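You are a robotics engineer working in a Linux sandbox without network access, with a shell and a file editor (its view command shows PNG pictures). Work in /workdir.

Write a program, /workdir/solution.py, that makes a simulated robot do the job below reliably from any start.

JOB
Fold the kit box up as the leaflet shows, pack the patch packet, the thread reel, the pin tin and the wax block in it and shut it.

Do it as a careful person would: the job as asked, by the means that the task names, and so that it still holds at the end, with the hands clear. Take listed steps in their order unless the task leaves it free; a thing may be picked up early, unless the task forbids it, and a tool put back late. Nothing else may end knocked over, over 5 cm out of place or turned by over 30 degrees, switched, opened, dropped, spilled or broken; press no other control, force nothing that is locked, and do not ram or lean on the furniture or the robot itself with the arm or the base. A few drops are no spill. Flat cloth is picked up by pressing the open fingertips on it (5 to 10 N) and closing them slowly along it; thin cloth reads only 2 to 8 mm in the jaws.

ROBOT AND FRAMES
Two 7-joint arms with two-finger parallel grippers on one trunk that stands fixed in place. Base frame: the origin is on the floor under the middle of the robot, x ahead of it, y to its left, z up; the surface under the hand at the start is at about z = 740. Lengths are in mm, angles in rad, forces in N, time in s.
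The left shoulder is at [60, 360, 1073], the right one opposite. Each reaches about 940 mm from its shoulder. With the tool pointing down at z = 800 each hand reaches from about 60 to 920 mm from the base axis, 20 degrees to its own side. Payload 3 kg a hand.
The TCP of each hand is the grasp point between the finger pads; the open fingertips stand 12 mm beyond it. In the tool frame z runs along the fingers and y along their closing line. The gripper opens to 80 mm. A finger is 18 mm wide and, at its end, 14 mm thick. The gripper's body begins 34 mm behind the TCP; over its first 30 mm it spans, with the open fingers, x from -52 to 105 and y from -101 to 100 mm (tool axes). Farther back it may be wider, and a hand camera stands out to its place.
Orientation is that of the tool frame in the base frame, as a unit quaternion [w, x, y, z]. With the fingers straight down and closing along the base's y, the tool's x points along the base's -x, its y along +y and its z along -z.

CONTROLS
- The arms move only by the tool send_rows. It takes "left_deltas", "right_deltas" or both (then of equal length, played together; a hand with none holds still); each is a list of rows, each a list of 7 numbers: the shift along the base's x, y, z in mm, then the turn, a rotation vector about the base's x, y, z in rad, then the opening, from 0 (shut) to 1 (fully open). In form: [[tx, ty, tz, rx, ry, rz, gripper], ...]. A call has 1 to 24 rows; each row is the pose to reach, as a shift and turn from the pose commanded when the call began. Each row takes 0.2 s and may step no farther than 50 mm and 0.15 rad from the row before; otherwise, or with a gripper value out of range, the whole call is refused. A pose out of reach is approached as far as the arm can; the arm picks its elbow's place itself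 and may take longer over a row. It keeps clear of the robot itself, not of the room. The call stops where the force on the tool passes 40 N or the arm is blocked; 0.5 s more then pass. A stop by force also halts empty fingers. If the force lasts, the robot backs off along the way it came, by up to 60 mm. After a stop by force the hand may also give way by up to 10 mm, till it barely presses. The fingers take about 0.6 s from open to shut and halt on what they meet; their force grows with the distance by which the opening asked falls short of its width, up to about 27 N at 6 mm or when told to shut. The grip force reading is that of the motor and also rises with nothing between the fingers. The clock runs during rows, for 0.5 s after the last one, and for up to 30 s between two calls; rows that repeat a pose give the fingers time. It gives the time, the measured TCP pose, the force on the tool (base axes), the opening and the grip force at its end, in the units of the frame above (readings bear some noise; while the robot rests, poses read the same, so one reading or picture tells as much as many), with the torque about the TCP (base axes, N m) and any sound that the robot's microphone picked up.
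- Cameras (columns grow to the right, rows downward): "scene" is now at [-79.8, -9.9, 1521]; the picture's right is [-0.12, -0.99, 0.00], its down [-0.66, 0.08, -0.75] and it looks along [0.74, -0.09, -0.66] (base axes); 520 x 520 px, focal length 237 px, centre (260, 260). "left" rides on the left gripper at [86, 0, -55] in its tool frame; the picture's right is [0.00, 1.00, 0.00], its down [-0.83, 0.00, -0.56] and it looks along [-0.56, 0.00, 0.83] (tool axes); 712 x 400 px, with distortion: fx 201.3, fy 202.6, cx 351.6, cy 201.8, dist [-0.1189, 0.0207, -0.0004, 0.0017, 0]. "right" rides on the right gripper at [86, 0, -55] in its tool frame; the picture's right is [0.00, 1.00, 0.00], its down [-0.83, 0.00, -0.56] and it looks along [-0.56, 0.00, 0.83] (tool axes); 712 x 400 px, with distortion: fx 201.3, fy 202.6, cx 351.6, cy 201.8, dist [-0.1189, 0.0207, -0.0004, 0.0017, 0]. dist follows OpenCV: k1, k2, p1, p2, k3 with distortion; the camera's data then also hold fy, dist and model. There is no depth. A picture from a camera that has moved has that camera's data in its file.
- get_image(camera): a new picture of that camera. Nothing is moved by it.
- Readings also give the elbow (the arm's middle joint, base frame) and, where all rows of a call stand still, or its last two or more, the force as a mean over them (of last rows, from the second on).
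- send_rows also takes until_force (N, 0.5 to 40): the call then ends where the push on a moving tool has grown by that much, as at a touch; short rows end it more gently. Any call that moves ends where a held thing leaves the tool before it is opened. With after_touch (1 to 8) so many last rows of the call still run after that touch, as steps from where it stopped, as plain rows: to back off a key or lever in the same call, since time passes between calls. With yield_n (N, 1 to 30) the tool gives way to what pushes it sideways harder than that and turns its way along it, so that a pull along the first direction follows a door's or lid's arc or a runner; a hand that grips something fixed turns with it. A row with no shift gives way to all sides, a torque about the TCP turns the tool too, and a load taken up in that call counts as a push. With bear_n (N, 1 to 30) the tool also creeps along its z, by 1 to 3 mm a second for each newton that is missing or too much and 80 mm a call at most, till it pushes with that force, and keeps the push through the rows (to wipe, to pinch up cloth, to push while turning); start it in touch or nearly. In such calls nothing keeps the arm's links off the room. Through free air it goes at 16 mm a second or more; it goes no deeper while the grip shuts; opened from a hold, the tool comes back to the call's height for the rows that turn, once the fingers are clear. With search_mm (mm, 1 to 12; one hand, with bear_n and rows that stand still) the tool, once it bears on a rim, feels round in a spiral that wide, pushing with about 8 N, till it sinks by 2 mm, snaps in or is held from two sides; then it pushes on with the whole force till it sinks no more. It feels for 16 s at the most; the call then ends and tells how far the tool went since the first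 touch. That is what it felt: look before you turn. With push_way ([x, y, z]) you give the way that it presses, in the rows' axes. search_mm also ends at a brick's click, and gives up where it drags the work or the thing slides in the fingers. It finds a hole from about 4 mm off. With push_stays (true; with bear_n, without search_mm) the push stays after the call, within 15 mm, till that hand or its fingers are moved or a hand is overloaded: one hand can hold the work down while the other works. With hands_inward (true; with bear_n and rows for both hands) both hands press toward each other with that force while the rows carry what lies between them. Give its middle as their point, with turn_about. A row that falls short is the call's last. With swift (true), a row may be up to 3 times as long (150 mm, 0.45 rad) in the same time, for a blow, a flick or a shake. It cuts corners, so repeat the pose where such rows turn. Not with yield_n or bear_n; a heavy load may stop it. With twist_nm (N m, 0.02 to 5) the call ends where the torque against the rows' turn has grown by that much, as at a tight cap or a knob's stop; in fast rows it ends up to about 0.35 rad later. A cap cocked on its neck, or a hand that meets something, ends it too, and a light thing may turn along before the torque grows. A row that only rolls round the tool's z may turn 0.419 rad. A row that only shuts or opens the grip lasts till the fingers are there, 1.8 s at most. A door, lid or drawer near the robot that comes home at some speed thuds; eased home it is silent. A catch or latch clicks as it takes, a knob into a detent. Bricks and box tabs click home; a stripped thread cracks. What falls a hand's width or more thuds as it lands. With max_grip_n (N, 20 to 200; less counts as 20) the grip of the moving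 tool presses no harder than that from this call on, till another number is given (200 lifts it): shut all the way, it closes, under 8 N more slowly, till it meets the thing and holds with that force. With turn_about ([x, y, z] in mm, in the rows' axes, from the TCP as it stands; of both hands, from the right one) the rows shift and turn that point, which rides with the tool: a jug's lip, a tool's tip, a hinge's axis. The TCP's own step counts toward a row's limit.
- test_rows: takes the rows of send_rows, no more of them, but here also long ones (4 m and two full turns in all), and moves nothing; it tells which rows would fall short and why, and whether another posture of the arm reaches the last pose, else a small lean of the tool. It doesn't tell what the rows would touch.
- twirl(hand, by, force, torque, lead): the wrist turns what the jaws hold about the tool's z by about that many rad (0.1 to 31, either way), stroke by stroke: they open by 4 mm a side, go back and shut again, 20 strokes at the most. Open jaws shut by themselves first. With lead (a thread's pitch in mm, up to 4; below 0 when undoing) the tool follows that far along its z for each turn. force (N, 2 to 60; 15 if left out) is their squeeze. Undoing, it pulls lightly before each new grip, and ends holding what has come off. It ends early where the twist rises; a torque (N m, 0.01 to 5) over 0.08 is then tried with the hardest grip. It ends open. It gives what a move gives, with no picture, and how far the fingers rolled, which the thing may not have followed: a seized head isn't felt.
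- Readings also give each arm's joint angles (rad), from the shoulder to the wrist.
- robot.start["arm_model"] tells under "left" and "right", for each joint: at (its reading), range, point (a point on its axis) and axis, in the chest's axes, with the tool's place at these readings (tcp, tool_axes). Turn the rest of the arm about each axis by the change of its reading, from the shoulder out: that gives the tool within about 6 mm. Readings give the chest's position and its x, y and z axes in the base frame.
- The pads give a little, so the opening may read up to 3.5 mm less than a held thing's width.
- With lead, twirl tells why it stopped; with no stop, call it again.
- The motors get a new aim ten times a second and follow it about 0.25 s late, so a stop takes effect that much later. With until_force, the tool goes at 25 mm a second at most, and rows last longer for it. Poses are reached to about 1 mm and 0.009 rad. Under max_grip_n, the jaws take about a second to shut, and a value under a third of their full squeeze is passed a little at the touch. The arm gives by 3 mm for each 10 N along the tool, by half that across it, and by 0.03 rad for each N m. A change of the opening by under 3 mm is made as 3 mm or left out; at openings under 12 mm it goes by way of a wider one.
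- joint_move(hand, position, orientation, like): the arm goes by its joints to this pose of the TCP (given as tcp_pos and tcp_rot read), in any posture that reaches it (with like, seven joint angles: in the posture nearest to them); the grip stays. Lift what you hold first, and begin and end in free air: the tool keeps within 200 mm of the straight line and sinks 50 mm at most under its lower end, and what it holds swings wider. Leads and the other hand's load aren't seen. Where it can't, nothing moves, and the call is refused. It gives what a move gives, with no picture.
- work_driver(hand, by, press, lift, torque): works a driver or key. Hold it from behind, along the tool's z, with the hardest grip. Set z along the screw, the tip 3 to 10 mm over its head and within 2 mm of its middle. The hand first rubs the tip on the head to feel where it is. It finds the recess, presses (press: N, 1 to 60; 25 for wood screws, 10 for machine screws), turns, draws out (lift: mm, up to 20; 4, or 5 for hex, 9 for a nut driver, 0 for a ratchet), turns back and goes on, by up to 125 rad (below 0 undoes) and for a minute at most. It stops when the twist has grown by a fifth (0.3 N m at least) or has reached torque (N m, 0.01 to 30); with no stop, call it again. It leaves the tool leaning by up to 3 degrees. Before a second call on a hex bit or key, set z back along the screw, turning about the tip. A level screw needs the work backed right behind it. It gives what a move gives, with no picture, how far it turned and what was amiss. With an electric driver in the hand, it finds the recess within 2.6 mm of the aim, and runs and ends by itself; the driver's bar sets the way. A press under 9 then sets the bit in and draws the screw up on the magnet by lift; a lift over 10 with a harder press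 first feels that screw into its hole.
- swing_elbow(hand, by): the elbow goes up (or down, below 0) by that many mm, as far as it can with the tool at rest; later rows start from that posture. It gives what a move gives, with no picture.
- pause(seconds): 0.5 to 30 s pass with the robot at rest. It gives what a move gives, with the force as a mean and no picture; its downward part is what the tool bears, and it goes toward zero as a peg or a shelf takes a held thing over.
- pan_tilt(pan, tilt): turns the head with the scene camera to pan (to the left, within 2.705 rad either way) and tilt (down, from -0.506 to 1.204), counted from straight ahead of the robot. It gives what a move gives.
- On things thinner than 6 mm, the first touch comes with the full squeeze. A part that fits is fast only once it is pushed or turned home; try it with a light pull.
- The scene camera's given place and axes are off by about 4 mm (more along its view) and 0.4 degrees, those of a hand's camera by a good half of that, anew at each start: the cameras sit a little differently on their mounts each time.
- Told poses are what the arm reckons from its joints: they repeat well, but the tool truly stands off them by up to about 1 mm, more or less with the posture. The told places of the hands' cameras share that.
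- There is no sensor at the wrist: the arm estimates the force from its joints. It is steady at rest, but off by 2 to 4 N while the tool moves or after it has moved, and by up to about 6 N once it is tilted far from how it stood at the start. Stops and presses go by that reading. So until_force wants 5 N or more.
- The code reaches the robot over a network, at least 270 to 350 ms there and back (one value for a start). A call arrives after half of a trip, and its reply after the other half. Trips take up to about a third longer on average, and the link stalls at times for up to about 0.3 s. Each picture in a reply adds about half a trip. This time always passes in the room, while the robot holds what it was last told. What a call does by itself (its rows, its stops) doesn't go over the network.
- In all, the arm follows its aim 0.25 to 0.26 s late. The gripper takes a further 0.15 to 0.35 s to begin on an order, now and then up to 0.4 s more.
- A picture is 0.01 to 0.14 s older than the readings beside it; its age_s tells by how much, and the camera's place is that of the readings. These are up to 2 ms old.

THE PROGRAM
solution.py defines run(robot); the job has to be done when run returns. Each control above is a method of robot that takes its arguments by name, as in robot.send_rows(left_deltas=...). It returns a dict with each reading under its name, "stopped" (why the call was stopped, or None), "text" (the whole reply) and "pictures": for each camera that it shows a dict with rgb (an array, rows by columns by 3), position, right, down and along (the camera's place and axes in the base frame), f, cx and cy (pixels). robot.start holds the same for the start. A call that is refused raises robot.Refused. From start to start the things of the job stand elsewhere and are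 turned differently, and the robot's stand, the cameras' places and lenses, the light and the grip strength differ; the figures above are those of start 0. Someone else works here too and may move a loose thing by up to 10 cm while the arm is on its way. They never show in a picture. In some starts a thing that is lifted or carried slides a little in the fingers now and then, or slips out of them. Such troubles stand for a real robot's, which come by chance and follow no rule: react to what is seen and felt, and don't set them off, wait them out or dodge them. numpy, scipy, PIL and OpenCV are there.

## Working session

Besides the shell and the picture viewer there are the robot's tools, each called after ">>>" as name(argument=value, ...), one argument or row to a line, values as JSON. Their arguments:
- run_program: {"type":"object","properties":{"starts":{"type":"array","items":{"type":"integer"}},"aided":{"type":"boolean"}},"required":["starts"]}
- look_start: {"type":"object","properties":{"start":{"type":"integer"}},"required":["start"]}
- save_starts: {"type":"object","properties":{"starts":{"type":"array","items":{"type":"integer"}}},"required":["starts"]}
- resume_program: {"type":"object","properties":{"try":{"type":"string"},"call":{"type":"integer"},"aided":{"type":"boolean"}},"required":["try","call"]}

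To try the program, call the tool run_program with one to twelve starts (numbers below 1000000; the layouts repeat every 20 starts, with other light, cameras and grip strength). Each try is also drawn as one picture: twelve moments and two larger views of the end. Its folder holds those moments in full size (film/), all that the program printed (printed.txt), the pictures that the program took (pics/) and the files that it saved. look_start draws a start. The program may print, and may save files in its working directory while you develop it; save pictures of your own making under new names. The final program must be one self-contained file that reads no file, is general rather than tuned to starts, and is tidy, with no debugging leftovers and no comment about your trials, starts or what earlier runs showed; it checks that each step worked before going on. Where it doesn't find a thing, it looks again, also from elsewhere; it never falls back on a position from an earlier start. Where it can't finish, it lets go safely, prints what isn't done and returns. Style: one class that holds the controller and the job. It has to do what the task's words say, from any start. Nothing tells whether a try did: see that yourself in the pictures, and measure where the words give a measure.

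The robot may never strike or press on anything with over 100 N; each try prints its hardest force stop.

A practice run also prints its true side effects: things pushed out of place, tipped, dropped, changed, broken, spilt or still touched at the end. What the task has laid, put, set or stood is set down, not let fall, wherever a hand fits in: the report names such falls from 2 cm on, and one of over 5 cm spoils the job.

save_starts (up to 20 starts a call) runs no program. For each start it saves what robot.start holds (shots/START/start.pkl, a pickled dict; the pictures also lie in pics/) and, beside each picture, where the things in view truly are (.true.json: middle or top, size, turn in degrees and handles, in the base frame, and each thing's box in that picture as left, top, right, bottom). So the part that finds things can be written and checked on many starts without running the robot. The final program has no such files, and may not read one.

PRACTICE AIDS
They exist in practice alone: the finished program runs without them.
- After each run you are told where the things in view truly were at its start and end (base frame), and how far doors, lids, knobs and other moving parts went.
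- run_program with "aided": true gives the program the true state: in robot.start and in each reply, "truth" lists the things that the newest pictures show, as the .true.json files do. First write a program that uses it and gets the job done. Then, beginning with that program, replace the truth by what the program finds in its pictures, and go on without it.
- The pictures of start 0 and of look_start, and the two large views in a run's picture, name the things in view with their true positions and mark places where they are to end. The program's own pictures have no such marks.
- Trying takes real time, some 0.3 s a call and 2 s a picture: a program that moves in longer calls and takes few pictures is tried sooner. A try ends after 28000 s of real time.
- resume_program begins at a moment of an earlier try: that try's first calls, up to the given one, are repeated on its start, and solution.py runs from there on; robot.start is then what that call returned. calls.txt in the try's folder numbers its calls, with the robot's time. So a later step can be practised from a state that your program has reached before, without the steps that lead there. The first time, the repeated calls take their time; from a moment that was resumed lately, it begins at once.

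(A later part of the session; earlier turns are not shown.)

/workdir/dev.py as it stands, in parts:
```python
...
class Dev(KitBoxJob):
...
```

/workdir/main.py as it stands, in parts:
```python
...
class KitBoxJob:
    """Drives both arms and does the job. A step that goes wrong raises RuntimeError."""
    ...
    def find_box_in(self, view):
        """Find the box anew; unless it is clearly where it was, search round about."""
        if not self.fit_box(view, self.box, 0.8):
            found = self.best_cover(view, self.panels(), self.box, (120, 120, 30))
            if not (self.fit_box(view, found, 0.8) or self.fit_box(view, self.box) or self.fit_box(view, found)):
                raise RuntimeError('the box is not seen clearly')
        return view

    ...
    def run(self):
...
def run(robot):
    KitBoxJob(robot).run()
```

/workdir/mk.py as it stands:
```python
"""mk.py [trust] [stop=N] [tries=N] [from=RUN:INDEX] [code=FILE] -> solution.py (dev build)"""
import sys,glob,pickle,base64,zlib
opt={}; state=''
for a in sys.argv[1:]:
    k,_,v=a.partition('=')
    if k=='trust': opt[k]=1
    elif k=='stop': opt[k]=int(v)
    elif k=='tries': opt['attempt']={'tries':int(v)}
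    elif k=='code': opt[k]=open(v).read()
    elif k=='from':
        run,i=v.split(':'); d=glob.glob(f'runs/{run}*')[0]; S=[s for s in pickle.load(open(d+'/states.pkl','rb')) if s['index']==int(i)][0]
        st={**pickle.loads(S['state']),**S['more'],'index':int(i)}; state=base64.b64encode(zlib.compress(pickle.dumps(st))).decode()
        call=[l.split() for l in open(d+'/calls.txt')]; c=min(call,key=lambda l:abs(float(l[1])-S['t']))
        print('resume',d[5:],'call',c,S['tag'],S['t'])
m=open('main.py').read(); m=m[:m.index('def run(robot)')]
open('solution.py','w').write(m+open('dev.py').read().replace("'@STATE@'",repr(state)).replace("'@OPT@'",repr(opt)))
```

>>> run_program(
  starts=[69,42,64],
  aided=true,
)

```text
start 69: the program ran to its end; ended at 0 s after 0 calls; force stops 0; side effects: none; picture: runs/078_start69/film.png
truly, at the start (base frame, mm): kit box middle [620.0, -66.0, 741.0], turned -175.0 degrees; patch packet middle [753.0, 273.0, 750.0], turned 155.0 degrees; kit box inside top [620.0, -68.0, 743.0], turned -175.0 degrees; thread reel middle [530.0, 175.0, 754.0], turned -63.0 degrees; pin tin middle [560.0, 326.0, 749.0], turned 4.0 degrees; wax block middle [673.0, 410.0, 749.0], turned -42.0 degrees; kit box back wall middle [629.0, -173.0, 741.0], turned to -0.0 degrees (shut 90.0, open 0.0); kit box left back ear middle [741.0, -163.0, 741.0], turned to 0.0 degrees (shut 90.0, open 0.0); folded teal t-shirt middle [494.0, 636.0, 791.0], turned -90.0 degrees; kit box left side middle [732.0, -56.0, 741.0], turned to 0.0 degrees (shut 90.0, open 0.0); kit box right back ear middle [518.0, -182.0, 741.0], turned to 0.0 degrees (shut 90.0, open 0.0); kit box lid middle [638.0, -275.0, 741.0], turned to 0.0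 degrees (shut 90.0, open 0.0); kit box right side middle [508.0, -76.0, 741.0], turned to 0.0 degrees (shut 90.0, open 0.0); folded teal t-shirt middle [496.0, 642.0, 771.0], turned -89.0 degrees; kit box left lid wing middle [740.0, -269.0, 741.0], turned to 0.0 degrees (shut 90.0, open 0.0); folded teal t-shirt middle [484.0, 636.0, 750.0], turned -91.0 degrees
truly, at the end (base frame, mm): kit box middle [620.0, -66.0, 741.0], turned -175.0 degrees; patch packet middle [753.0, 273.0, 750.0], turned 155.0 degrees; kit box inside top [620.0, -68.0, 743.0], turned -175.0 degrees; thread reel middle [530.0, 175.0, 754.0], turned -63.0 degrees; pin tin middle [560.0, 326.0, 749.0], turned 4.0 degrees; wax block middle [673.0, 410.0, 749.0], turned -42.0 degrees; kit box back wall middle [629.0, -173.0, 741.0], turned to -0.0 degrees (shut 90.0, open 0.0); kit box left back ear middle [741.0, -163.0, 741.0], turned to 0.0 degrees (shut 90.0, open 0.0); folded teal t-shirt middle [494.0, 636.0, 791.0], turned -90.0 degrees; kit box left side middle [732.0, -56.0, 741.0], turned to 0.0 degrees (shut 90.0, open 0.0); kit box right back ear middle [518.0, -182.0, 741.0], turned to 0.0 degrees (shut 90.0, open 0.0); kit box lid middle [638.0, -275.0, 741.0], turned to 0.0 degrees (shut 90.0, open 0.0); kit box right side middle [508.0, -76.0, 741.0], turned to 0.0 degrees (shut 90.0, open 0.0); folded teal t-shirt middle [496.0, 642.0, 771.0], turned -89.0 degrees; kit box left lid wing middle [740.0, -269.0, 741.0], turned to 0.0 degrees (shut 90.0, open 0.0); folded teal t-shirt middle [484.0, 636.0, 750.0], turned -91.0 degrees
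truly, parts that move: kit box back wall turns from 90 (shut) to 0 (open) degrees: -0 at the start, -0 to -0 on the way, -0 at the end; kit box left back ear turns from 90 (shut) to 0 (open) degrees: 0 at the start, 0 to 0 on the way, 0 at the end; kit box left side turns from 90 (shut) to 0 (open) degrees: 0 at the start, 0 to 0 on the way, 0 at the end; kit box right back ear turns from 90 (shut) to 0 (open) degrees: 0 at the start, 0 to 0 on the way, 0 at the end; kit box lid turns from 90 (shut) to 0 (open) degrees: 0 at the start, 0 to 0 on the way, 0 at the end; kit box right side turns from 90 (shut) to 0 (open) degrees: 0 at the start, 0 to 0 on the way, 0 at the end; kit box left lid wing turns from 90 (shut) to 0 (open) degrees: 0 at the start, 0 to 0 on the way, 0 at the end

start 42: the program ran to its end; ended at 0 s after 0 calls; force stops 0; side effects: none; picture: runs/078_start42/film.png
truly, at the start (base frame, mm): kit box middle [539.0, -228.0, 741.0], turned 69.0 degrees; patch packet middle [884.0, 70.0, 750.0], turned -38.0 degrees; kit box inside top [537.0, -227.0, 743.0], turned 69.0 degrees; thread reel middle [736.0, 159.0, 754.0], turned -106.0 degrees; pin tin middle [732.0, -21.0, 749.0], turned 77.0 degrees; wax block middle [655.0, 180.0, 749.0], turned 19.0 degrees; kit box back wall middle [439.0, -189.0, 741.0], turned to -0.0 degrees (shut 90.0, open 0.0); kit box left side middle [498.0, -332.0, 741.0], turned to 0.0 degrees (shut 90.0, open 0.0); kit box left back ear middle [399.0, -293.0, 741.0], turned to 0.0 degrees (shut 90.0, open 0.0); kit box right side middle [580.0, -123.0, 741.0], turned to -0.0 degrees (shut 90.0, open 0.0); kit box right back ear middle [480.0, -85.0, 741.0], turned to 0.0 degrees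 (shut 90.0, open 0.0); kit box lid middle [344.0, -151.0, 741.0], turned to -0.0 degrees (shut 90.0, open 0.0); kit box front wall middle [639.0, -267.0, 741.0], turned to -0.0 degrees (shut 90.0, open 0.0); kit box left lid wing middle [304.0, -245.0, 741.0], turned to 0.0 degrees (shut 90.0, open 0.0); kit box left front ear middle [598.0, -371.0, 741.0], turned to -0.0 degrees (shut 90.0, open 0.0); kit box wall top middle [666.0, -278.0, 741.0], turned to -0.0 degrees (shut 90.0, open 0.0)
truly, at the end (base frame, mm): kit box middle [539.0, -228.0, 741.0], turned 69.0 degrees; patch packet middle [884.0, 70.0, 750.0], turned -38.0 degrees; kit box inside top [537.0, -227.0, 743.0], turned 69.0 degrees; thread reel middle [736.0, 159.0, 754.0], turned -106.0 degrees; pin tin middle [732.0, -21.0, 749.0], turned 77.0 degrees; wax block middle [655.0, 180.0, 749.0], turned 19.0 degrees; kit box back wall middle [439.0, -189.0, 741.0], turned to -0.0 degrees (shut 90.0, open 0.0); kit box left side middle [498.0, -332.0, 741.0], turned to 0.0 degrees (shut 90.0, open 0.0); kit box left back ear middle [399.0, -293.0, 741.0], turned to 0.0 degrees (shut 90.0, open 0.0); kit box right side middle [580.0, -123.0, 741.0], turned to -0.0 degrees (shut 90.0, open 0.0); kit box right back ear middle [480.0, -85.0, 741.0], turned to 0.0 degrees (shut 90.0, open 0.0); kit box lid middle [344.0, -151.0, 741.0], turned to -0.0 degrees (shut 90.0, open 0.0); kit box front wall middle [639.0, -267.0, 741.0], turned to -0.0 degrees (shut 90.0, open 0.0); kit box left lid wing middle [304.0, -245.0, 741.0], turned to 0.0 degrees (shut 90.0, open 0.0); kit box left front ear middle [598.0, -371.0, 741.0], turned to -0.0 degrees (shut 90.0, open 0.0); kit box wall top middle [666.0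, -278.0, 741.0], turned to -0.0 degrees (shut 90.0, open 0.0)
truly, parts that move: kit box back wall turns from 90 (shut) to 0 (open) degrees: -0 at the start, -0 to -0 on the way, -0 at the end; kit box left side turns from 90 (shut) to 0 (open) degrees: 0 at the start, 0 to 0 on the way, 0 at the end; kit box left back ear turns from 90 (shut) to 0 (open) degrees: 0 at the start, 0 to 0 on the way, 0 at the end; kit box right side turns from 90 (shut) to 0 (open) degrees: -0 at the start, -0 to -0 on the way, -0 at the end; kit box right back ear turns from 90 (shut) to 0 (open) degrees: 0 at the start, 0 to 0 on the way, 0 at the end; kit box lid turns from 90 (shut) to 0 (open) degrees: -0 at the start, -0 to -0 on the way, -0 at the end; kit box front wall turns from 90 (shut) to 0 (open) degrees: -0 at the start, -0 to -0 on the way, -0 at the end; kit box left lid wing turns from 90 (shut) to 0 (open) degrees: 0 at the start, 0 to 0 on the way, 0 at the end

start 64: the program ran to its end; ended at 0 s after 0 calls; force stops 0; side effects: none; picture: runs/078_start64/film.png
truly, at the start (base frame, mm): kit box middle [578.0, -199.0, 741.0], turned -168.0 degrees; patch packet middle [548.0, 143.0, 750.0], turned 126.0 degrees; kit box inside top [578.0, -200.0, 743.0], turned -168.0 degrees; thread reel middle [423.0, 37.0, 754.0], turned -85.0 degrees; pin tin middle [803.0, 70.0, 749.0], turned 112.0 degrees; wax block middle [667.0, 85.0, 749.0], turned 106.0 degrees; kit box back wall middle [601.0, -303.0, 741.0], turned to -0.0 degrees (shut 90.0, open 0.0); kit box lid middle [623.0, -403.0, 741.0], turned to 0.0 degrees (shut 90.0, open 0.0); kit box left back ear middle [710.0, -279.0, 741.0], turned to 0.0 degrees (shut 90.0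, open 0.0); kit box right back ear middle [491.0, -327.0, 741.0], turned to 0.0 degrees (shut 90.0, open 0.0); kit box left lid wing middle [723.0, -384.0, 741.0], turned to 0.0 degrees (shut 90.0, open 0.0); kit box right lid wing middle [524.0, -428.0, 741.0], turned to 0.0 degrees (shut 90.0, open 0.0); kit box left side middle [687.0, -175.0, 741.0], turned to 0.0 degrees (shut 90.0, open 0.0); kit box right side middle [468.0, -223.0, 741.0], turned to 0.0 degrees (shut 90.0, open 0.0); kit box lid flap middle [644.0, -498.0, 741.0], turned to 0.0 degrees (shut 90.0, open 0.0); box leaflet middle [884.0, -191.0, 873.0], turned -90.0 degrees
truly, at the end (base frame, mm): kit box middle [578.0, -199.0, 741.0], turned -168.0 degrees; patch packet middle [548.0, 143.0, 750.0], turned 126.0 degrees; kit box inside top [578.0, -200.0, 743.0], turned -168.0 degrees; thread reel middle [423.0, 37.0, 754.0], turned -85.0 degrees; pin tin middle [803.0, 70.0, 749.0], turned 112.0 degrees; wax block middle [667.0, 85.0, 749.0], turned 106.0 degrees; kit box back wall middle [601.0, -303.0, 741.0], turned to -0.0 degrees (shut 90.0, open 0.0); kit box lid middle [623.0, -403.0, 741.0], turned to 0.0 degrees (shut 90.0, open 0.0); kit box left back ear middle [710.0, -279.0, 741.0], turned to 0.0 degrees (shut 90.0, open 0.0); kit box right back ear middle [491.0, -327.0, 741.0], turned to 0.0 degrees (shut 90.0, open 0.0); kit box left lid wing middle [723.0, -384.0, 741.0], turned to 0.0 degrees (shut 90.0, open 0.0); kit box right lid wing middle [524.0, -428.0, 741.0], turned to 0.0 degrees (shut 90.0, open 0.0); kit box left side middle [687.0, -175.0, 741.0], turned to 0.0 degrees (shut 90.0, open 0.0); kit box right side middle [468.0, -223.0, 741.0], turned to 0.0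 degrees (shut 90.0, open 0.0); kit box lid flap middle [644.0, -498.0, 741.0], turned to 0.0 degrees (shut 90.0, open 0.0); box leaflet middle [884.0, -191.0, 873.0], turned -90.0 degrees
truly, parts that move: kit box back wall turns from 90 (shut) to 0 (open) degrees: -0 at the start, -0 to -0 on the way, -0 at the end; kit box lid turns from 90 (shut) to 0 (open) degrees: 0 at the start, 0 to 0 on the way, 0 at the end; kit box left back ear turns from 90 (shut) to 0 (open) degrees: 0 at the start, 0 to 0 on the way, 0 at the end; kit box right back ear turns from 90 (shut) to 0 (open) degrees: 0 at the start, 0 to 0 on the way, 0 at the end; kit box left lid wing turns from 90 (shut) to 0 (open) degrees: 0 at the start, 0 to 0 on the way, 0 at the end; kit box right lid wing turns from 90 (shut) to 0 (open) degrees: 0 at the start, 0 to 0 on the way, 0 at the end; kit box left side turns from 90 (shut) to 0 (open) degrees: 0 at the start, 0 to 0 on the way, 0 at the end; kit box right side turns from 90 (shut) to 0 (open) degrees: 0 at the start, 0 to 0 on the way, 0 at the end
```

```bash
cd /workdir && tail -4 runs/078_start69/log.txt; cat > t5.py <<'E'
flag=[0]
def failing(s,view):
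    if inspect.stack(0)[1].function=='look':
        flag[0]+=1
        if flag[0]%2: raise RuntimeError('forced')
    return KitBoxJob.find_box_in(s,view)
Dev.find_box_in=failing
job.run()
E
python3 mk.py code=t5.py
```

```text
           ~~~~~~~~~~~~^^^^^^^^^^^^^^^^^^^^^^^^^^^^^^^^^^^^^^^^^^^^^^^^^^^^^^^^^^^^^^^^^^^^^^^^^^^^^^^^^^^^^^^^^^^^^^^^^^^
                         'lies': {n: [l is s.lie[n] for l in THINGS[n]].index(True) for n in THINGS}})
                         ^^^^^^^^^^^^^^^^^^^^^^^^^^^^^^^^^^^^^^^^^^^^^^^^^^^^^^^^^^^^^^^^^^^^^^^^^^^^^
_pickle.PicklingError: Can't pickle <function failing at 0x7f1c272a3ec0>: import of module '<run_path>' failed
```

>>> run_program(
  starts=[69,42,64],
  aided=true,
)

```text
start 69: the program ran to its end; ended at 1428 s after 741 calls; force stops 0; side effects: none; picture: runs/079_start69/film.png
truly, at the start (base frame, mm): kit box middle [620.0, -66.0, 741.0], turned -175.0 degrees; patch packet middle [753.0, 273.0, 750.0], turned 155.0 degrees; kit box inside top [620.0, -68.0, 743.0], turned -175.0 degrees; thread reel middle [530.0, 175.0, 754.0], turned -63.0 degrees; pin tin middle [560.0, 326.0, 749.0], turned 4.0 degrees; wax block middle [673.0, 410.0, 749.0], turned -42.0 degrees; kit box back wall middle [629.0, -173.0, 741.0], turned to -0.0 degrees (shut 90.0, open 0.0); kit box left back ear middle [741.0, -163.0, 741.0], turned to 0.0 degrees (shut 90.0, open 0.0); folded teal t-shirt middle [494.0, 636.0, 791.0], turned -90.0 degrees; kit box left side middle [732.0, -56.0, 741.0], turned to 0.0 degrees (shut 90.0, open 0.0); kit box right back ear middle [518.0, -182.0, 741.0], turned to 0.0 degrees (shut 90.0, open 0.0); kit box lid middle [638.0, -275.0, 741.0], turned to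 0.0 degrees (shut 90.0, open 0.0); kit box right side middle [508.0, -76.0, 741.0], turned to 0.0 degrees (shut 90.0, open 0.0); folded teal t-shirt middle [496.0, 642.0, 771.0], turned -89.0 degrees; kit box left lid wing middle [740.0, -269.0, 741.0], turned to 0.0 degrees (shut 90.0, open 0.0); folded teal t-shirt middle [484.0, 636.0, 750.0], turned -91.0 degrees
truly, at the end (base frame, mm): folded teal t-shirt middle [494.0, 636.0, 791.0], turned -90.0 degrees; cone dish middle [578.0, -508.0, 745.0], turned -90.0 degrees; folded teal t-shirt middle [496.0, 642.0, 771.0], turned -89.0 degrees; cone dish middle [558.0, -593.0, 745.0], turned -90.0 degrees; folded teal t-shirt middle [484.0, 636.0, 750.0], turned -91.0 degrees; felt pad middle [668.0, -508.0, 746.0], turned -90.0 degrees; felt pad middle [653.0, -588.0, 746.0], turned -90.0 degrees; mast middle [768.0, -518.0, 851.0], turned -90.0 degrees; cone dish middle [558.0, -678.0, 745.0], turned -90.0 degrees; mast middle [768.0, -568.0, 851.0], turned -90.0 degrees; kit box wall top middle [468.0, 101.0, 793.0], turned to 88.6 degrees (shut 90.0, open 0.0); kit box front wall middle [468.0, 104.0, 767.0], turned to 89.4 degrees (shut 90.0, open 0.0); felt pad middle [658.0, -668.0, 746.0], turned -90.0 degrees; kit box inner wall middle [469.0, 97.0, 768.0], turned to 90.6 degrees (shut 90.0, open 0.0); cone spindle middle [768.0, -618.0, 805.0], turned -90.0 degrees; kit box back wall middle [485.0, -60.0, 767.0], turned to 87.5 degrees (shut 90.0, open 0.0)
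truly, parts that move: kit box back wall turns from 90 (shut) to 0 (open) degrees: -0 at the start, -2 to 90.5 on the way, 87.5 at the end; kit box left back ear turns from 90 (shut) to 0 (open) degrees: 0 at the start, -67.7 to 172 on the way, 89.4 at the end; kit box left side turns from 90 (shut) to 0 (open) degrees: 0 at the start, 0 to 157.5 on the way, 89.6 at the end; kit box right back ear turns from 90 (shut) to 0 (open) degrees: 0 at the start, -68.1 to 172 on the way, 89.4 at the end; kit box lid turns from 90 (shut) to 0 (open) degrees: 0 at the start, -4.1 to 92.6 on the way, 92.6 at the end; kit box right side turns from 90 (shut) to 0 (open) degrees: 0 at the start, 0 to 157.6 on the way, 89.5 at the end; kit box left lid wing turns from 90 (shut) to 0 (open) degrees: 0 at the start, 0 to 168.3 on the way, 90.4 at the end; kit box right lid wing turns from 90 (shut) to 0 (open) degrees: 0 at the start, 0 to 166.5 on the way, 91.1 at the end

start 42: the program ran to its end; ended at 1529 s after 775 calls; force stops 0; side effects: none; picture: runs/079_start42/film.png
truly, at the start (base frame, mm): kit box middle [539.0, -228.0, 741.0], turned 69.0 degrees; patch packet middle [884.0, 70.0, 750.0], turned -38.0 degrees; kit box inside top [537.0, -227.0, 743.0], turned 69.0 degrees; thread reel middle [736.0, 159.0, 754.0], turned -106.0 degrees; pin tin middle [732.0, -21.0, 749.0], turned 77.0 degrees; wax block middle [655.0, 180.0, 749.0], turned 19.0 degrees; kit box back wall middle [439.0, -189.0, 741.0], turned to -0.0 degrees (shut 90.0, open 0.0); kit box left side middle [498.0, -332.0, 741.0], turned to 0.0 degrees (shut 90.0, open 0.0); kit box left back ear middle [399.0, -293.0, 741.0], turned to 0.0 degrees (shut 90.0, open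 0.0); kit box right side middle [580.0, -123.0, 741.0], turned to -0.0 degrees (shut 90.0, open 0.0); kit box right back ear middle [480.0, -85.0, 741.0], turned to 0.0 degrees (shut 90.0, open 0.0); kit box lid middle [344.0, -151.0, 741.0], turned to -0.0 degrees (shut 90.0, open 0.0); kit box front wall middle [639.0, -267.0, 741.0], turned to -0.0 degrees (shut 90.0, open 0.0); kit box left lid wing middle [304.0, -245.0, 741.0], turned to 0.0 degrees (shut 90.0, open 0.0); kit box left front ear middle [598.0, -371.0, 741.0], turned to -0.0 degrees (shut 90.0, open 0.0); kit box wall top middle [666.0, -278.0, 741.0], turned to -0.0 degrees (shut 90.0, open 0.0)
truly, at the end (base frame, mm): folded teal t-shirt middle [544.0, 436.0, 791.0], turned -90.0 degrees; folded teal t-shirt middle [546.0, 442.0, 771.0], turned -89.0 degrees; folded teal t-shirt middle [534.0, 436.0, 750.0], turned -91.0 degrees; kit box wall top middle [475.0, 126.0, 793.0], turned to 88.6 degrees (shut 90.0, open 0.0); kit box front wall middle [475.0, 129.0, 767.0], turned to 89.4 degrees (shut 90.0, open 0.0); kit box inner wall middle [475.0, 122.0, 768.0], turned to 90.6 degrees (shut 90.0, open 0.0); kit box lid flap middle [475.0, 118.0, 771.0], turned to 87.0 degrees (shut 90.0, open 0.0); cone dish middle [628.0, -708.0, 745.0], turned -90.0 degrees; kit box lid middle [477.0, 40.0, 792.0], turned to 92.7 degrees (shut 90.0, open 0.0); kit box right lid wing middle [396.0, 42.0, 772.0], turned to 93.3 degrees (shut 90.0, open 0.0); kit box right side middle [390.0, 45.0, 767.0], turned to 89.6 degrees (shut 90.0, open 0.0)
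truly, parts that move: kit box back wall turns from 90 (shut) to 0 (open) degrees: -0 at the start, -2.1 to 90.5 on the way, 87.6 at the end; kit box left side turns from 90 (shut) to 0 (open) degrees: 0 at the start, 0 to 157.5 on the way, 89.6 at the end; kit box left back ear turns from 90 (shut) to 0 (open) degrees: 0 at the start, -68 to 172 on the way, 89.9 at the end; kit box right side turns from 90 (shut) to 0 (open) degrees: -0 at the start, -0 to 158.1 on the way, 89.6 at the end; kit box right back ear turns from 90 (shut) to 0 (open) degrees: 0 at the start, -69.7 to 172 on the way, 89.6 at the end; kit box lid turns from 90 (shut) to 0 (open) degrees: -0 at the start, -4.2 to 92.7 on the way, 92.7 at the end; kit box front wall turns from 90 (shut) to 0 (open) degrees: -0 at the start, -0 to 90.5 on the way, 89.4 at the end; kit box left lid wing turns from 90 (shut) to 0 (open) degrees: 0 at the start, 0 to 170.8 on the way, 90.4 at the end

start 64: the program ran to its end; ended at 1537 s after 795 calls; force stops 0; side effects: none; picture: runs/079_start64/film.png
truly, at the start (base frame, mm): kit box middle [578.0, -199.0, 741.0], turned -168.0 degrees; patch packet middle [548.0, 143.0, 750.0], turned 126.0 degrees; kit box inside top [578.0, -200.0, 743.0], turned -168.0 degrees; thread reel middle [423.0, 37.0, 754.0], turned -85.0 degrees; pin tin middle [803.0, 70.0, 749.0], turned 112.0 degrees; wax block middle [667.0, 85.0, 749.0], turned 106.0 degrees; kit box back wall middle [601.0, -303.0, 741.0], turned to -0.0 degrees (shut 90.0, open 0.0); kit box lid middle [623.0, -403.0, 741.0], turned to 0.0 degrees (shut 90.0, open 0.0); kit box left back ear middle [710.0, -279.0, 741.0], turned to 0.0 degrees (shut 90.0, open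 0.0); kit box right back ear middle [491.0, -327.0, 741.0], turned to 0.0 degrees (shut 90.0, open 0.0); kit box left lid wing middle [723.0, -384.0, 741.0], turned to 0.0 degrees (shut 90.0, open 0.0); kit box right lid wing middle [524.0, -428.0, 741.0], turned to 0.0 degrees (shut 90.0, open 0.0); kit box left side middle [687.0, -175.0, 741.0], turned to 0.0 degrees (shut 90.0, open 0.0); kit box right side middle [468.0, -223.0, 741.0], turned to 0.0 degrees (shut 90.0, open 0.0); kit box lid flap middle [644.0, -498.0, 741.0], turned to 0.0 degrees (shut 90.0, open 0.0); box leaflet middle [884.0, -191.0, 873.0], turned -90.0 degrees
truly, at the end (base frame, mm): folded teal t-shirt middle [444.0, 486.0, 791.0], turned -90.0 degrees; folded teal t-shirt middle [446.0, 492.0, 771.0], turned -89.0 degrees; folded teal t-shirt middle [434.0, 486.0, 750.0], turned -91.0 degrees; cone dish middle [528.0, -658.0, 745.0], turned -90.0 degrees; kit box wall top middle [479.0, 125.0, 793.0], turned to 89.5 degrees (shut 90.0, open 0.0); felt pad middle [618.0, -658.0, 746.0], turned -90.0 degrees; kit box front wall middle [479.0, 129.0, 767.0], turned to 89.4 degrees (shut 90.0, open 0.0); kit box inner wall middle [479.0, 122.0, 767.0], turned to 89.7 degrees (shut 90.0, open 0.0); kit box lid flap middle [479.0, 117.0, 771.0], turned to 87.1 degrees (shut 90.0, open 0.0); cone dish middle [508.0, -743.0, 745.0], turned -90.0 degrees; mast middle [718.0, -718.0, 851.0], turned -90.0 degrees; felt pad middle [603.0, -738.0, 746.0], turned -90.0 degrees; kit box lid middle [480.0, 40.0, 792.0], turned to 92.6 degrees (shut 90.0, open 0.0); kit box right lid wing middle [400.0, 42.0, 773.0], turned to 93.5 degrees (shut 90.0, open 0.0); kit box right side middle [394.0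, 46.0, 767.0], turned to 89.5 degrees (shut 90.0, open 0.0)
truly, parts that move: kit box back wall turns from 90 (shut) to 0 (open) degrees: -0 at the start, -1.9 to 90.5 on the way, 87.5 at the end; kit box lid turns from 90 (shut) to 0 (open) degrees: 0 at the start, -3.9 to 92.6 on the way, 92.6 at the end; kit box left back ear turns from 90 (shut) to 0 (open) degrees: 0 at the start, -64 to 172 on the way, 89.7 at the end; kit box right back ear turns from 90 (shut) to 0 (open) degrees: 0 at the start, -71.1 to 172 on the way, 89.4 at the end; kit box left lid wing turns from 90 (shut) to 0 (open) degrees: 0 at the start, 0 to 169.3 on the way, 89.7 at the end; kit box right lid wing turns from 90 (shut) to 0 (open) degrees: 0 at the start, 0 to 169.9 on the way, 93.5 at the end; kit box left side turns from 90 (shut) to 0 (open) degrees: 0 at the start, 0 to 156.3 on the way, 89.6 at the end; kit box right side turns from 90 (shut) to 0 (open) degrees: 0 at the start, 0 to 158.5 on the way, 89.5 at the end
```

```bash
cd /workdir && for s in 69 42 64; do echo == $s; grep -v '^#\|^\[\|seat\|^pat\|^p[0-9]* [A-Z]* -\?[0-9]*/' runs/079_start$s/log.txt | cut -c1-170; ./G 079_start$s '^#4' '^#5' | grep -A1 ' turn_box:' | head -8; done
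```

```text
== 69
p0 box [-13.2 0.7 0.2] 0.99
mount [-3.1 0.6 -0.2 -0.1 -0 -0.1] [0.7 -0.4 -0.2] 0.94
mount [-1.8 -2.1 0.2 0.2 0 -0 ] [-0.7 -0.2 -0.3] 0.94
p8 wax block [671.9 406.7 22.4] [-1.1 -3.3 4.4]
p12 pin tin [559.4 322.9 3 ] [-0.6 -3.1 -1 ]
p12 wax block [671.4 406.8 21.4] [-1.6 -3.2 3.4]
p36 box [-3.1 0.4 -0.3] 0.94
p38 box [-3.3 0 -0.4] 0.90
p46 box [-3.5 0.4 -0.2] 0.92
p48 box [-3.2 0.7 -0.1] 0.92
p51 box [-4.9 2.3 -0.3] 0.92
p53 box [-5 1.1 -0.5] 0.94
p54 box [-4.7 0.6 -0.2] 0.86
597.0 press:1213<lock_tabs:1221 click, click
off press:1213<lock_tabs:1221 left [0.9 -2.3 12.7 -0.2 -0.3 0.1]
off press:1213<lock_tabs:1221 left [1.1 -2.7 15.5 -0.2 -0.3 0.2]
off press:1213<lock_tabs:1222 left [0.5 -3.6 13.9 -0.2 -0.4 0.5]
p55 box [-3.9 2.5 -0.4] 0.88
p57 wax block [671.4 406.4 21.6] [-1.6 -3.6 3.6]
p59 box [-3.7 2.3 -0.4] 0.95
p61 box [-3.2 3 0.2] 0.99
p103 box [-3 1.2 -0.2] 0.99
p106 box [-4.4 0.6 -0.4] 0.97
p108 wax block [670.8 406.5 23.4] [-2.2 -3.5 5.4]
p117 box [-4.2 0.8 -0.4] 0.98
p119 wax block [671.4 406.5 25.5] [-1.6 -3.5 7.5]
p126 thread reel [439.9 -7.7 -0 ] [-3.1 1.3 -8 ]
p128 box [-3.8 0.5 -0.5] 0.98
p130 wax block [671.5 406.4 21.9] [-1.5 -3.6 3.9]
1262.4 lower:941<stow:1067 stopped in row 15 (left hand): the force on the tool changed
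1265.3 lower:941<stow:1072 stopped in row 4 (left hand): the force on the tool changed
1268.3 lower:941<stow:1072 stopped in row 4 (left hand): the force on the tool changed
p139 box [-4.2 1 -0.3] 0.99
p141 wax block [671.2 406.8 21.2] [-1.8 -3.2 3.2]
p151 patch packet [505.3 43 91.3] [-3.7 21 -4.7] NOT SEEN
p151 thread reel [439.9 -7.7 -0 ] [-9.1 29.3 -7 ] NOT SEEN
p151 pin tin [442.8 6.3 92.5] [-2.2 -5.7 -2.5] NOT SEEN
p151 wax block [436 62.8 0.9] [-2 -0.2 -5.1] NOT SEEN
!! The box is packed and shut.
178.0 turn_box:1274<<module>:8 l[-20 -104.9 2.3] e[-0.9 0.3 10.3] F[4 -3 23] w79.9 g0 r[102.6 55.3 21.4] e[0.2 -0.3 -0.6] F[0 0 2] w79.5 g0 | 
181.8 turn_box:1279<<module>:8 l[-19.8 -104.8 2.6] e[-0.7 0.4 2.8] F[-2 1 6] w79.9 g0 r[86.3 55.2 22.5] e[-0 -0.4 0.5] F[3 -1 3] w3.0 g43 | RS90
183.0 turn_box:1281<<module>:8 l[-19.7 -104.9 2.5] e[-0.6 0.3 2.7] F[-2 1 6] w79.9 g0 r[86.1 55.2 22.5] e[-0.2 -0.4 0.5] F[3 -1 4] w3.0 g43 | 
184.2 turn_box:1281<<module>:8 l[-19.7 -104.9 2.5] e[-0.6 0.3 2.7] F[-2 1 6] w79.9 g0 r[86.1 55.2 22.5] e[-0.2 -0.4 0.5] F[3 -1 4] w3.0 g43 | 
186.0 rest:379 l[-17.9 -105 14.2] e[0.2 0.3 0.4] F[0 1 0] w79.9 g0 | [625 -67 -174]
== 42
p0 box [1.2 -4.2 -0.3] 0.91
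mount [0.7 -0.1 -3.1 -0.1 0.5 0.4] [1.6 -0.4 -0.2] 0.85
mount [-0.6 -0.2 -2 -0.2 -0.1 -0 ] [0.6 0.5 -0.3] 0.82
p8 pin tin [728.6 -19.4 76.7] [-3.4 1.6 -0.3]
p8 wax block [651.9 178.8 22.5] [-3.1 -1.2 3.5]
p12 wax block [651.9 179 26.5] [-3.1 -1 7.5]
p14 box [0.6 0.5 -0.3] 0.74 NOFIT
p14 box [0.6 0.5 -0.3] 0.74 NOFIT
p16 box [1.9 0.4 -0.5] 0.79 NOFIT
p16 box [1.9 0.4 -0.5] 0.79 NOFIT
p19 box [1.8 1.3 -0.1] 0.72 NOFIT
p19 box [1.8 1.3 -0.1] 0.72 NOFIT
off press:1213<lock_tabs:1221 left [0.2 -4.7 13.6 -0.2 -0.2 1.3]
off press:1213<lock_tabs:1221 left [0.3 -5 14.4 -0 -0.3 1.4]
off press:1213<lock_tabs:1221 left [0.7 -2.6 14 -0.2 -0.5 0.5]
off press:1213<lock_tabs:1221 left [0.7 -3 15.5 -0.2 -0.5 0.5]
off press:1213<lock_tabs:1222 left [0.3 -2.7 13.9 -0 -0.5 0.5]
647.5 press:1213<lock_tabs:1221 click, click
off press:1213<lock_tabs:1221 left [0.8 -2.8 13 -0.2 -0.5 0.2]
off press:1213<lock_tabs:1221 left [0.9 -3.3 15.5 -0.2 -0.5 0.3]
off press:1213<lock_tabs:1222 left [-0 -3.5 13.7 -0.2 -0.5 0.5]
p57 pin tin [735.9 20.5 77.7] [-4.1 1.5 0.7]
p57 wax block [651.6 179.6 25.3] [-3.4 -0.4 6.3]
p108 wax block [651.5 179 22.9] [-3.5 -1 3.9]
p121 wax block [651.9 179.2 25.8] [-3.1 -0.8 6.8]
p132 pin tin [735.5 20.1 78.4] [-4.5 1.1 1.4]
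p132 wax block [651.4 179.3 24 ] [-3.6 -0.7 5 ]
p143 wax block [651.2 179.4 24.2] [-3.8 -0.6 5.2]
p153 patch packet [509.1 43.8 90.5] [0.1 -1.2 -0.5] NOT SEEN
p153 thread reel [445.3 -8.1 12 ] [-0.7 -0.1 -3 ] NOT SEEN
p153 pin tin [444.6 40.1 91.2] [-0.4 -0.9 0.2] NOT SEEN
p153 wax block [442.9 92.4 -2.6] [-0.1 1.4 -3.6] NOT SEEN
!! The box is packed and shut.
181.7 turn_box:1274<<module>:8 l[103.2 -56.6 22.6] e[-0.1 0 0.6] F[-0 -1 1] w79.7 g0 r[-17.8 103.3 3.2] e[0.1 -0.2 7.1] F[-3 2 23] w79.7 g0 | 
186.3 turn_box:1279<<module>:8 l[86.7 -57.4 22.8] e[0.3 -0.5 0.8] F[2 -1 2] w2.9 g21 r[-18.4 103 3.3] e[0.4 -0.2 2.6] F[1 2 10] w79.8 g0 | [539 -227 68] RS90
187.6 turn_box:1281<<module>:8 l[86.7 -57.5 22.8] e[0.2 -0.5 0.8] F[3 -2 3] w2.9 g21 r[-18.4 103 3.3] e[0.4 -0.2 2.6] F[0 2 10] w79.8 g0 | 
188.8 turn_box:1281<<module>:8 l[86.7 -57.5 22.8] e[0.2 -0.5 0.8] F[3 -2 3] w2.9 g21 r[-18.4 103 3.3] e[0.4 -0.2 2.6] F[0 2 10] w79.8 g0 | 
190.5 rest:379 r[-18 103.8 14.8] e[-0.1 0.3 0.1] F[-1 1 0] w79.8 g0 | [539 -228 68]
== 64
p0 box [1.3 -3.6 0.2] 1.00
mount [-2.3 -3.2 0.7 0.3 0.1 0 ] [0.4 1.1 0.3] 0.98
mount [0.7 0.1 1.2 -0.2 -0.1 -0.1] [-0.1 0.1 0.2] 0.92
p8 pin tin [799.7 69.9 111.9] [-3.3 -0.1 -0.1]
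p14 pin tin [799.5 69.9 110.5] [-3.5 -0.1 -1.5]
off pin:414<pin:1594 left [0.6 0.3 12.3 0.2 -0.1 0.1]
off lift_edge:1123<turn_box:1266 left [6.7 0.7 12.3 0.4 -0.6 0.3]
off lift_edge:1125<turn_box:1266 left [2.4 -0.4 12.2 0.4 -0.3 0.2]
off lift_edge:1123<turn_box:1266 left [3.1 -0.7 12 0.3 -0.3 0.3]
off lift_edge:1125<turn_box:1266 left [1.6 -1.1 12 0.4 -0.1 0.2]
off press:1213<lock_tabs:1221 left [0.4 -2.7 13.9 -0.2 -0.1 1.1]
off press:1213<lock_tabs:1221 left [1.2 -3 12.9 -0.2 -0.3 1 ]
off press:1213<lock_tabs:1222 left [0.9 -3.2 14 -0.2 -0.5 0.6]
638.4 press:1213<lock_tabs:1221 click, click
off press:1213<lock_tabs:1221 left [1.4 -2.9 13.2 -0.2 -0.5 0.1]
off press:1213<lock_tabs:1221 left [1.4 -3.3 15.5 -0.2 -0.5 0.1]
off press:1213<lock_tabs:1222 left [0.4 -3.7 14 -0.1 -0.5 0.3]
p59 pin tin [799.6 69.9 111.2] [-3.4 -0.1 -0.8]
p63 pin tin [799.7 70 110.9] [-3.3 -0 -1.1]
p114 pin tin [799.9 69.8 112.2] [-3.1 -0.2 0.2]
p125 pin tin [799.5 69.7 110.8] [-3.5 -0.3 -1.2]
p136 pin tin [799.8 70.1 111.7] [-3.2 0.1 -0.3]
p159 patch packet [512.4 42.1 92 ] [-0.6 -2.9 1 ] NOT SEEN
p159 thread reel [448.5 -12.9 -0.2] [-0.5 -2.9 -5.2] NOT SEEN
p159 pin tin [447.2 39.1 90.2] [0.2 0.1 0.2] NOT SEEN
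p159 wax block [446.7 88.6 36.2] [-0.3 -0.4 -23.8] NOT SEEN
!! The box is packed and shut.
207.5 turn_box:1274<<module>:8 l[-20.5 -106.3 3.5] e[-1.1 1.3 9.2] F[1 -6 19] w79.4 g0 r[101.9 53.2 22.3] e[-0.1 -0.6 0.3] F[0 0 -0] w80.1 g0 | 
211.7 turn_box:1279<<module>:8 l[-20.6 -105.5 3.7] e[-0.5 0.8 2.7] F[-2 -3 7] w79.4 g0 r[86.5 54.9 22.8] e[1.2 -0.2 0.8] F[5 1 3] w2.8 g23 | [581 -200 -166] RS90
212.9 turn_box:1281<<module>:8 l[-20.6 -105.5 3.7] e[-0.5 0.8 2.7] F[-2 -3 7] w79.4 g0 r[86.5 54.9 22.8] e[1.2 -0.2 0.8] F[5 1 3] w2.8 g23 | 
214.2 turn_box:1281<<module>:8 l[-20.6 -105.5 3.7] e[-0.5 0.8 2.7] F[-2 -3 7] w79.4 g0 r[86.4 54.9 22.8] e[1.1 -0.2 0.8] F[5 1 3] w2.8 g23 | 
215.8 rest:379 l[-19.4 -106.9 15] e[-0.2 -0.3 0] F[-0 -3 -2] w79.4 g0 | [582 -200 -166]
```

```bash
cd /workdir && ./G 079_start69 '^#20' '^#22' | cut -c1-170 | grep -v 'lie0\|survey'; python3 pv.py 079_start69 134,135,137,146,148,151 3 0.6
```

```text
#20 t=1223 pack pin tin
1226.1 pack:1082<<module>:8 l[0.3 -121.4 290.2] e[-0.4 -0.4 0.2] F[-0 1 -2] w27.8 g0 | [475 48 -178] WT89 LF72 FW89 IW91 RFE90 LFE90 RS89 LS89
1228.1 pack:1083<<module>:8 l[0.9 -121.3 380.9] e[0.2 -0.3 0.9] F[1 -1 -2] w0.0 g0 | RLW91 LLW90
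1230.0 pack:1083 l[0 -121.4 291.1] e[-0.7 -0.4 1.1] F[1 -1 -0] w0.0 g0 | 
p128 box [-3.8 0.5 -0.5] 0.98
p130 pin tin [559.3 324.3 2.7] [-0.7 -1.7 -1.3]
p130 wax block [671.5 406.4 21.9] [-1.5 -3.6 3.9]
1236.7 pick:908 l[-94.6 -272.7 92] e[-0.7 0.5 0] F[1 -0 -0] w54.0 g0 | 
p131 pin tin [557.4 325.3 3.3] [-2.6 -0.7 -0.7]
1238.6 pick:916 l[-92.7 -274 34.7] e[-0.7 0.4 -0.3] F[-2 -0 1] w54.0 g0 | 
1241.4 pick:922 l[-92.4 -275 2.7] e[-0.3 -0.6 0.7] F[0 1 0] w54.0 g0 | 
1244.0 pick:927 l[-92.4 -275 2.8] e[-0.3 -0.6 0.8] F[0 1 0] w35.5 g17 | 
1245.2 pick:927 l[-92.4 -275 2.8] e[-0.3 -0.6 0.8] F[0 1 0] w35.5 g16 | 
p133 seat -0.1 0.89 [-2.3 -0.1 4.8] 0
1247.1 pick:930 l[-92.1 -274.9 15.9] e[-0.1 -0.6 -0.1] F[1 0 -3] w35.5 g16 | 
1252.2 carry:968 l[34.6 -196.1 16.8] e[-0.4 -0.3 0.8] F[-2 -1 -2] w35.1 g20 | RBE90 LBE91
1253.5 stow:1052 l[35 -196.9 70.5] e[-0 -1.1 0.5] F[0 0 -1] w35.1 g21 | 
p134 seat 11.6 0.29 [-2.6 0.8 19.5] 0
1256.4 stow:1052 l[37.2 -42.1 70.6] e[-0.3 0.2 0.6] F[-0 -0 -2] w35.1 g20 | [478 26 -176] BW41
p135 seat 11.6 0.32 [-2.5 0.9 19.6] 1
p135 box [-2.1 1.1 -0.7] 0.99
1258.4 stow:1065 l[34.7 -8.3 70.7] e[-0.3 -0.2 0.7] F[0 -2 -2] w35.1 g21 | 
1262.4 lower:941 l[34.7 -8.1 19.2] e[-0.2 0 9.7] F[0 0 1] w35.1 g20 stopped in row 15 (left hand): the force on the tool changed by as much as was asked; the commanded po
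1263.8 stow:1071 l[34.5 -11.2 25.2] e[-0.4 -0.1 0] F[-1 1 -2] w35.1 g20 | 
1265.3 lower:941 l[34.1 -11 18.8] e[-0.8 0 9.3] F[-0 -0 -1] w35.1 g20 stopped in row 4 (left hand): the force on the tool changed by as much as was asked; the commanded p
1266.8 stow:1071 l[35.4 -14.2 25.4] e[0.6 -0.3 0.6] F[0 1 -1] w35.1 g20 | 
1268.3 lower:941 l[35.3 -14.4 18.4] e[0.5 -0.5 8.9] F[0 -1 -1] w35.1 g20 stopped in row 4 (left hand): the force on the tool changed by as much as was asked; the commande
1270.8 stow:1075 l[33.8 9.3 18.8] e[0.6 0.4 -0.1] F[0 -1 0] w35.1 g20 | [476 20 -174] RBE85
1272.4 release:948 l[33.5 9 18.8] e[0.2 0.1 -0.1] F[0 -1 1] w42.2 g0 | 
1274.2 release:950 l[34 8.7 74.3] e[0.8 -0.3 0.4] F[1 -0 -3] w42.2 g0 | 
1275.3 pack:1092 l[33.7 8.8 105.7] e[0.4 -0.1 0.7] F[-0 1 -3] w42.2 g0 | 
1276.7 pack:1092 l[-0.3 -7.1 150.1] e[0.3 0 0.1] F[0 1 -2] w79.9 g0 | 
1278.8 pack:1093<<module>:8 l[-0.2 -7.4 240.6] e[0.3 -0.3 0.6] F[0 0 -1] w79.9 g0 | 
1280.7 pack:1093 l[-0.3 -6.9 149.7] e[0.2 0.2 -0.3] F[-0 -0 -0] w79.9 g0 | 
p137 box [-2.1 1.5 -0.5] 0.97
p137 pin tin [442.8 6.3 92.5] [-2.2 1.3 -0.5]
pat[-32.8 3.4 13] y-90 t0 thr[33.5 60.8 17] y103 t0 pin[32.4 11.7 12] y87 t0
#21 t=1281 pack wax block
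1284.2 pack:1082<<module>:8 l[1.3 -121.6 290.5] e[0.4 0.1 0.5] F[-1 0 -2] w24.1 g0 | 
1286.2 pack:1083<<module>:8 l[1.2 -121.7 380.4] e[0.3 -0.1 0.4] F[-1 -0 -2] w0.0 g0 | 
1288.1 pack:1083 l[1 -121.5 290.6] e[0.1 0.1 0.6] F[-1 1 1] w0.0 g0 | 
p139 box [-4.2 1 -0.3] 0.99
p141 wax block [671.2 406.8 21.2] [-1.8 -3.2 3.2]
1295.8 pick:908 l[-234.4 -363.8 91.6] e[0.2 0.5 -0.4] F[0 -0 1] w54.0 g0 | 
p142 wax block [670.6 410.8 18] [-2.4 0.8 -0]
1297.7 pick:916 l[-233.6 -367.6 35.5] e[0.6 0.7 0.5] F[-1 -0 -1] w54.0 g0 | 
1300.4 pick:922 l[-234.1 -367.9 2.5] e[0.2 0.3 0.5] F[1 -1 1] w54.0 g0 | 
1302.8 pick:927 l[-234.1 -368.1 2.3] e[0.2 0.1 0.3] F[1 -1 1] w34.4 g17 | 
1304.0 pick:927 l[-234.2 -368.1 2.3] e[0.1 0.1 0.3] F[1 -1 1] w34.4 g16 | 
p144 seat 1.4 1.00 [-2 1 5.3] 0
1305.9 pick:930 l[-233.8 -367.5 15.6] e[0.5 0.8 -0.4] F[1 -0 -2] w34.4 g17 | 
1311.0 carry:968 l[37 -196.2 16.3] e[0.9 0.5 0.3] F[-1 -2 -1] w34.4 g16 | 
1312.4 stow:1052 l[36.3 -196.8 69.8] e[0.2 -0.1 -0.2] F[-0 -0 -1] w34.4 g16 | 
p145 seat 1.1 1.00 [-2.1 1.5 4.8] 0
1314.9 stow:1052 l[37.7 -48.4 69.6] e[0.8 0.4 -0.4] F[1 -1 0] w34.4 g16 | 
p146 seat 1.4 1.00 [-2.3 1.3 5.6] 0
p146 box [-2.8 1.9 -0.8] 0.98
1316.4 stow:1065 l[35.6 -50 69.5] e[0.5 -0.2 -0.5] F[1 0 0] w34.4 g17 | 
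1320.4 lower:941 l[35.2 -49.2 9.3] e[0.2 0.5 -0.2] F[0 -1 0] w34.4 g17 | 
1321.5 stow:1075 l[34.9 -47.8 10.1] e[-0.2 -0 0.1] F[-0 -1 -1] w34.4 g17 | 
1323.1 release:948 l[35 -47.7 10] e[-0.1 0.1 0] F[0 -1 -1] w42.5 g0 | 
1324.9 release:950 l[35.9 -47.7 65] e[0.9 0.1 0] F[1 -0 -3] w42.5 g0 | 
1325.9 pack:1092 l[35 -47.8 104.8] e[-0.1 -0 -0.2] F[-0 0 -2] w42.5 g0 | 
1327.2 pack:1092 l[3.4 -1.6 150.2] e[0.6 0.6 0.2] F[1 -1 -2] w79.9 g0 | 
1329.2 pack:1093<<module>:8 l[3.5 -1.9 240.3] e[0.8 0.3 0.3] F[-1 0 -1] w79.9 g0 | 
1331.2 pack:1093 l[3 -2.3 150] e[0.3 -0.1 0] F[0 -1 -0] w79.9 g0 | 
p148 box [-2.3 1.6 -0.5] 1.00
p148 wax block [436 62.8 0.9] [-2 1.8 -4.1]
pat[-32.8 3.4 13] y-90 t0 thr[33.5 60.8 17] y103 t0 pin[32.4 11.7 12] y87 t0 wax[33.5 -44.7 12] y119 t0
#22 t=1331 shut
```

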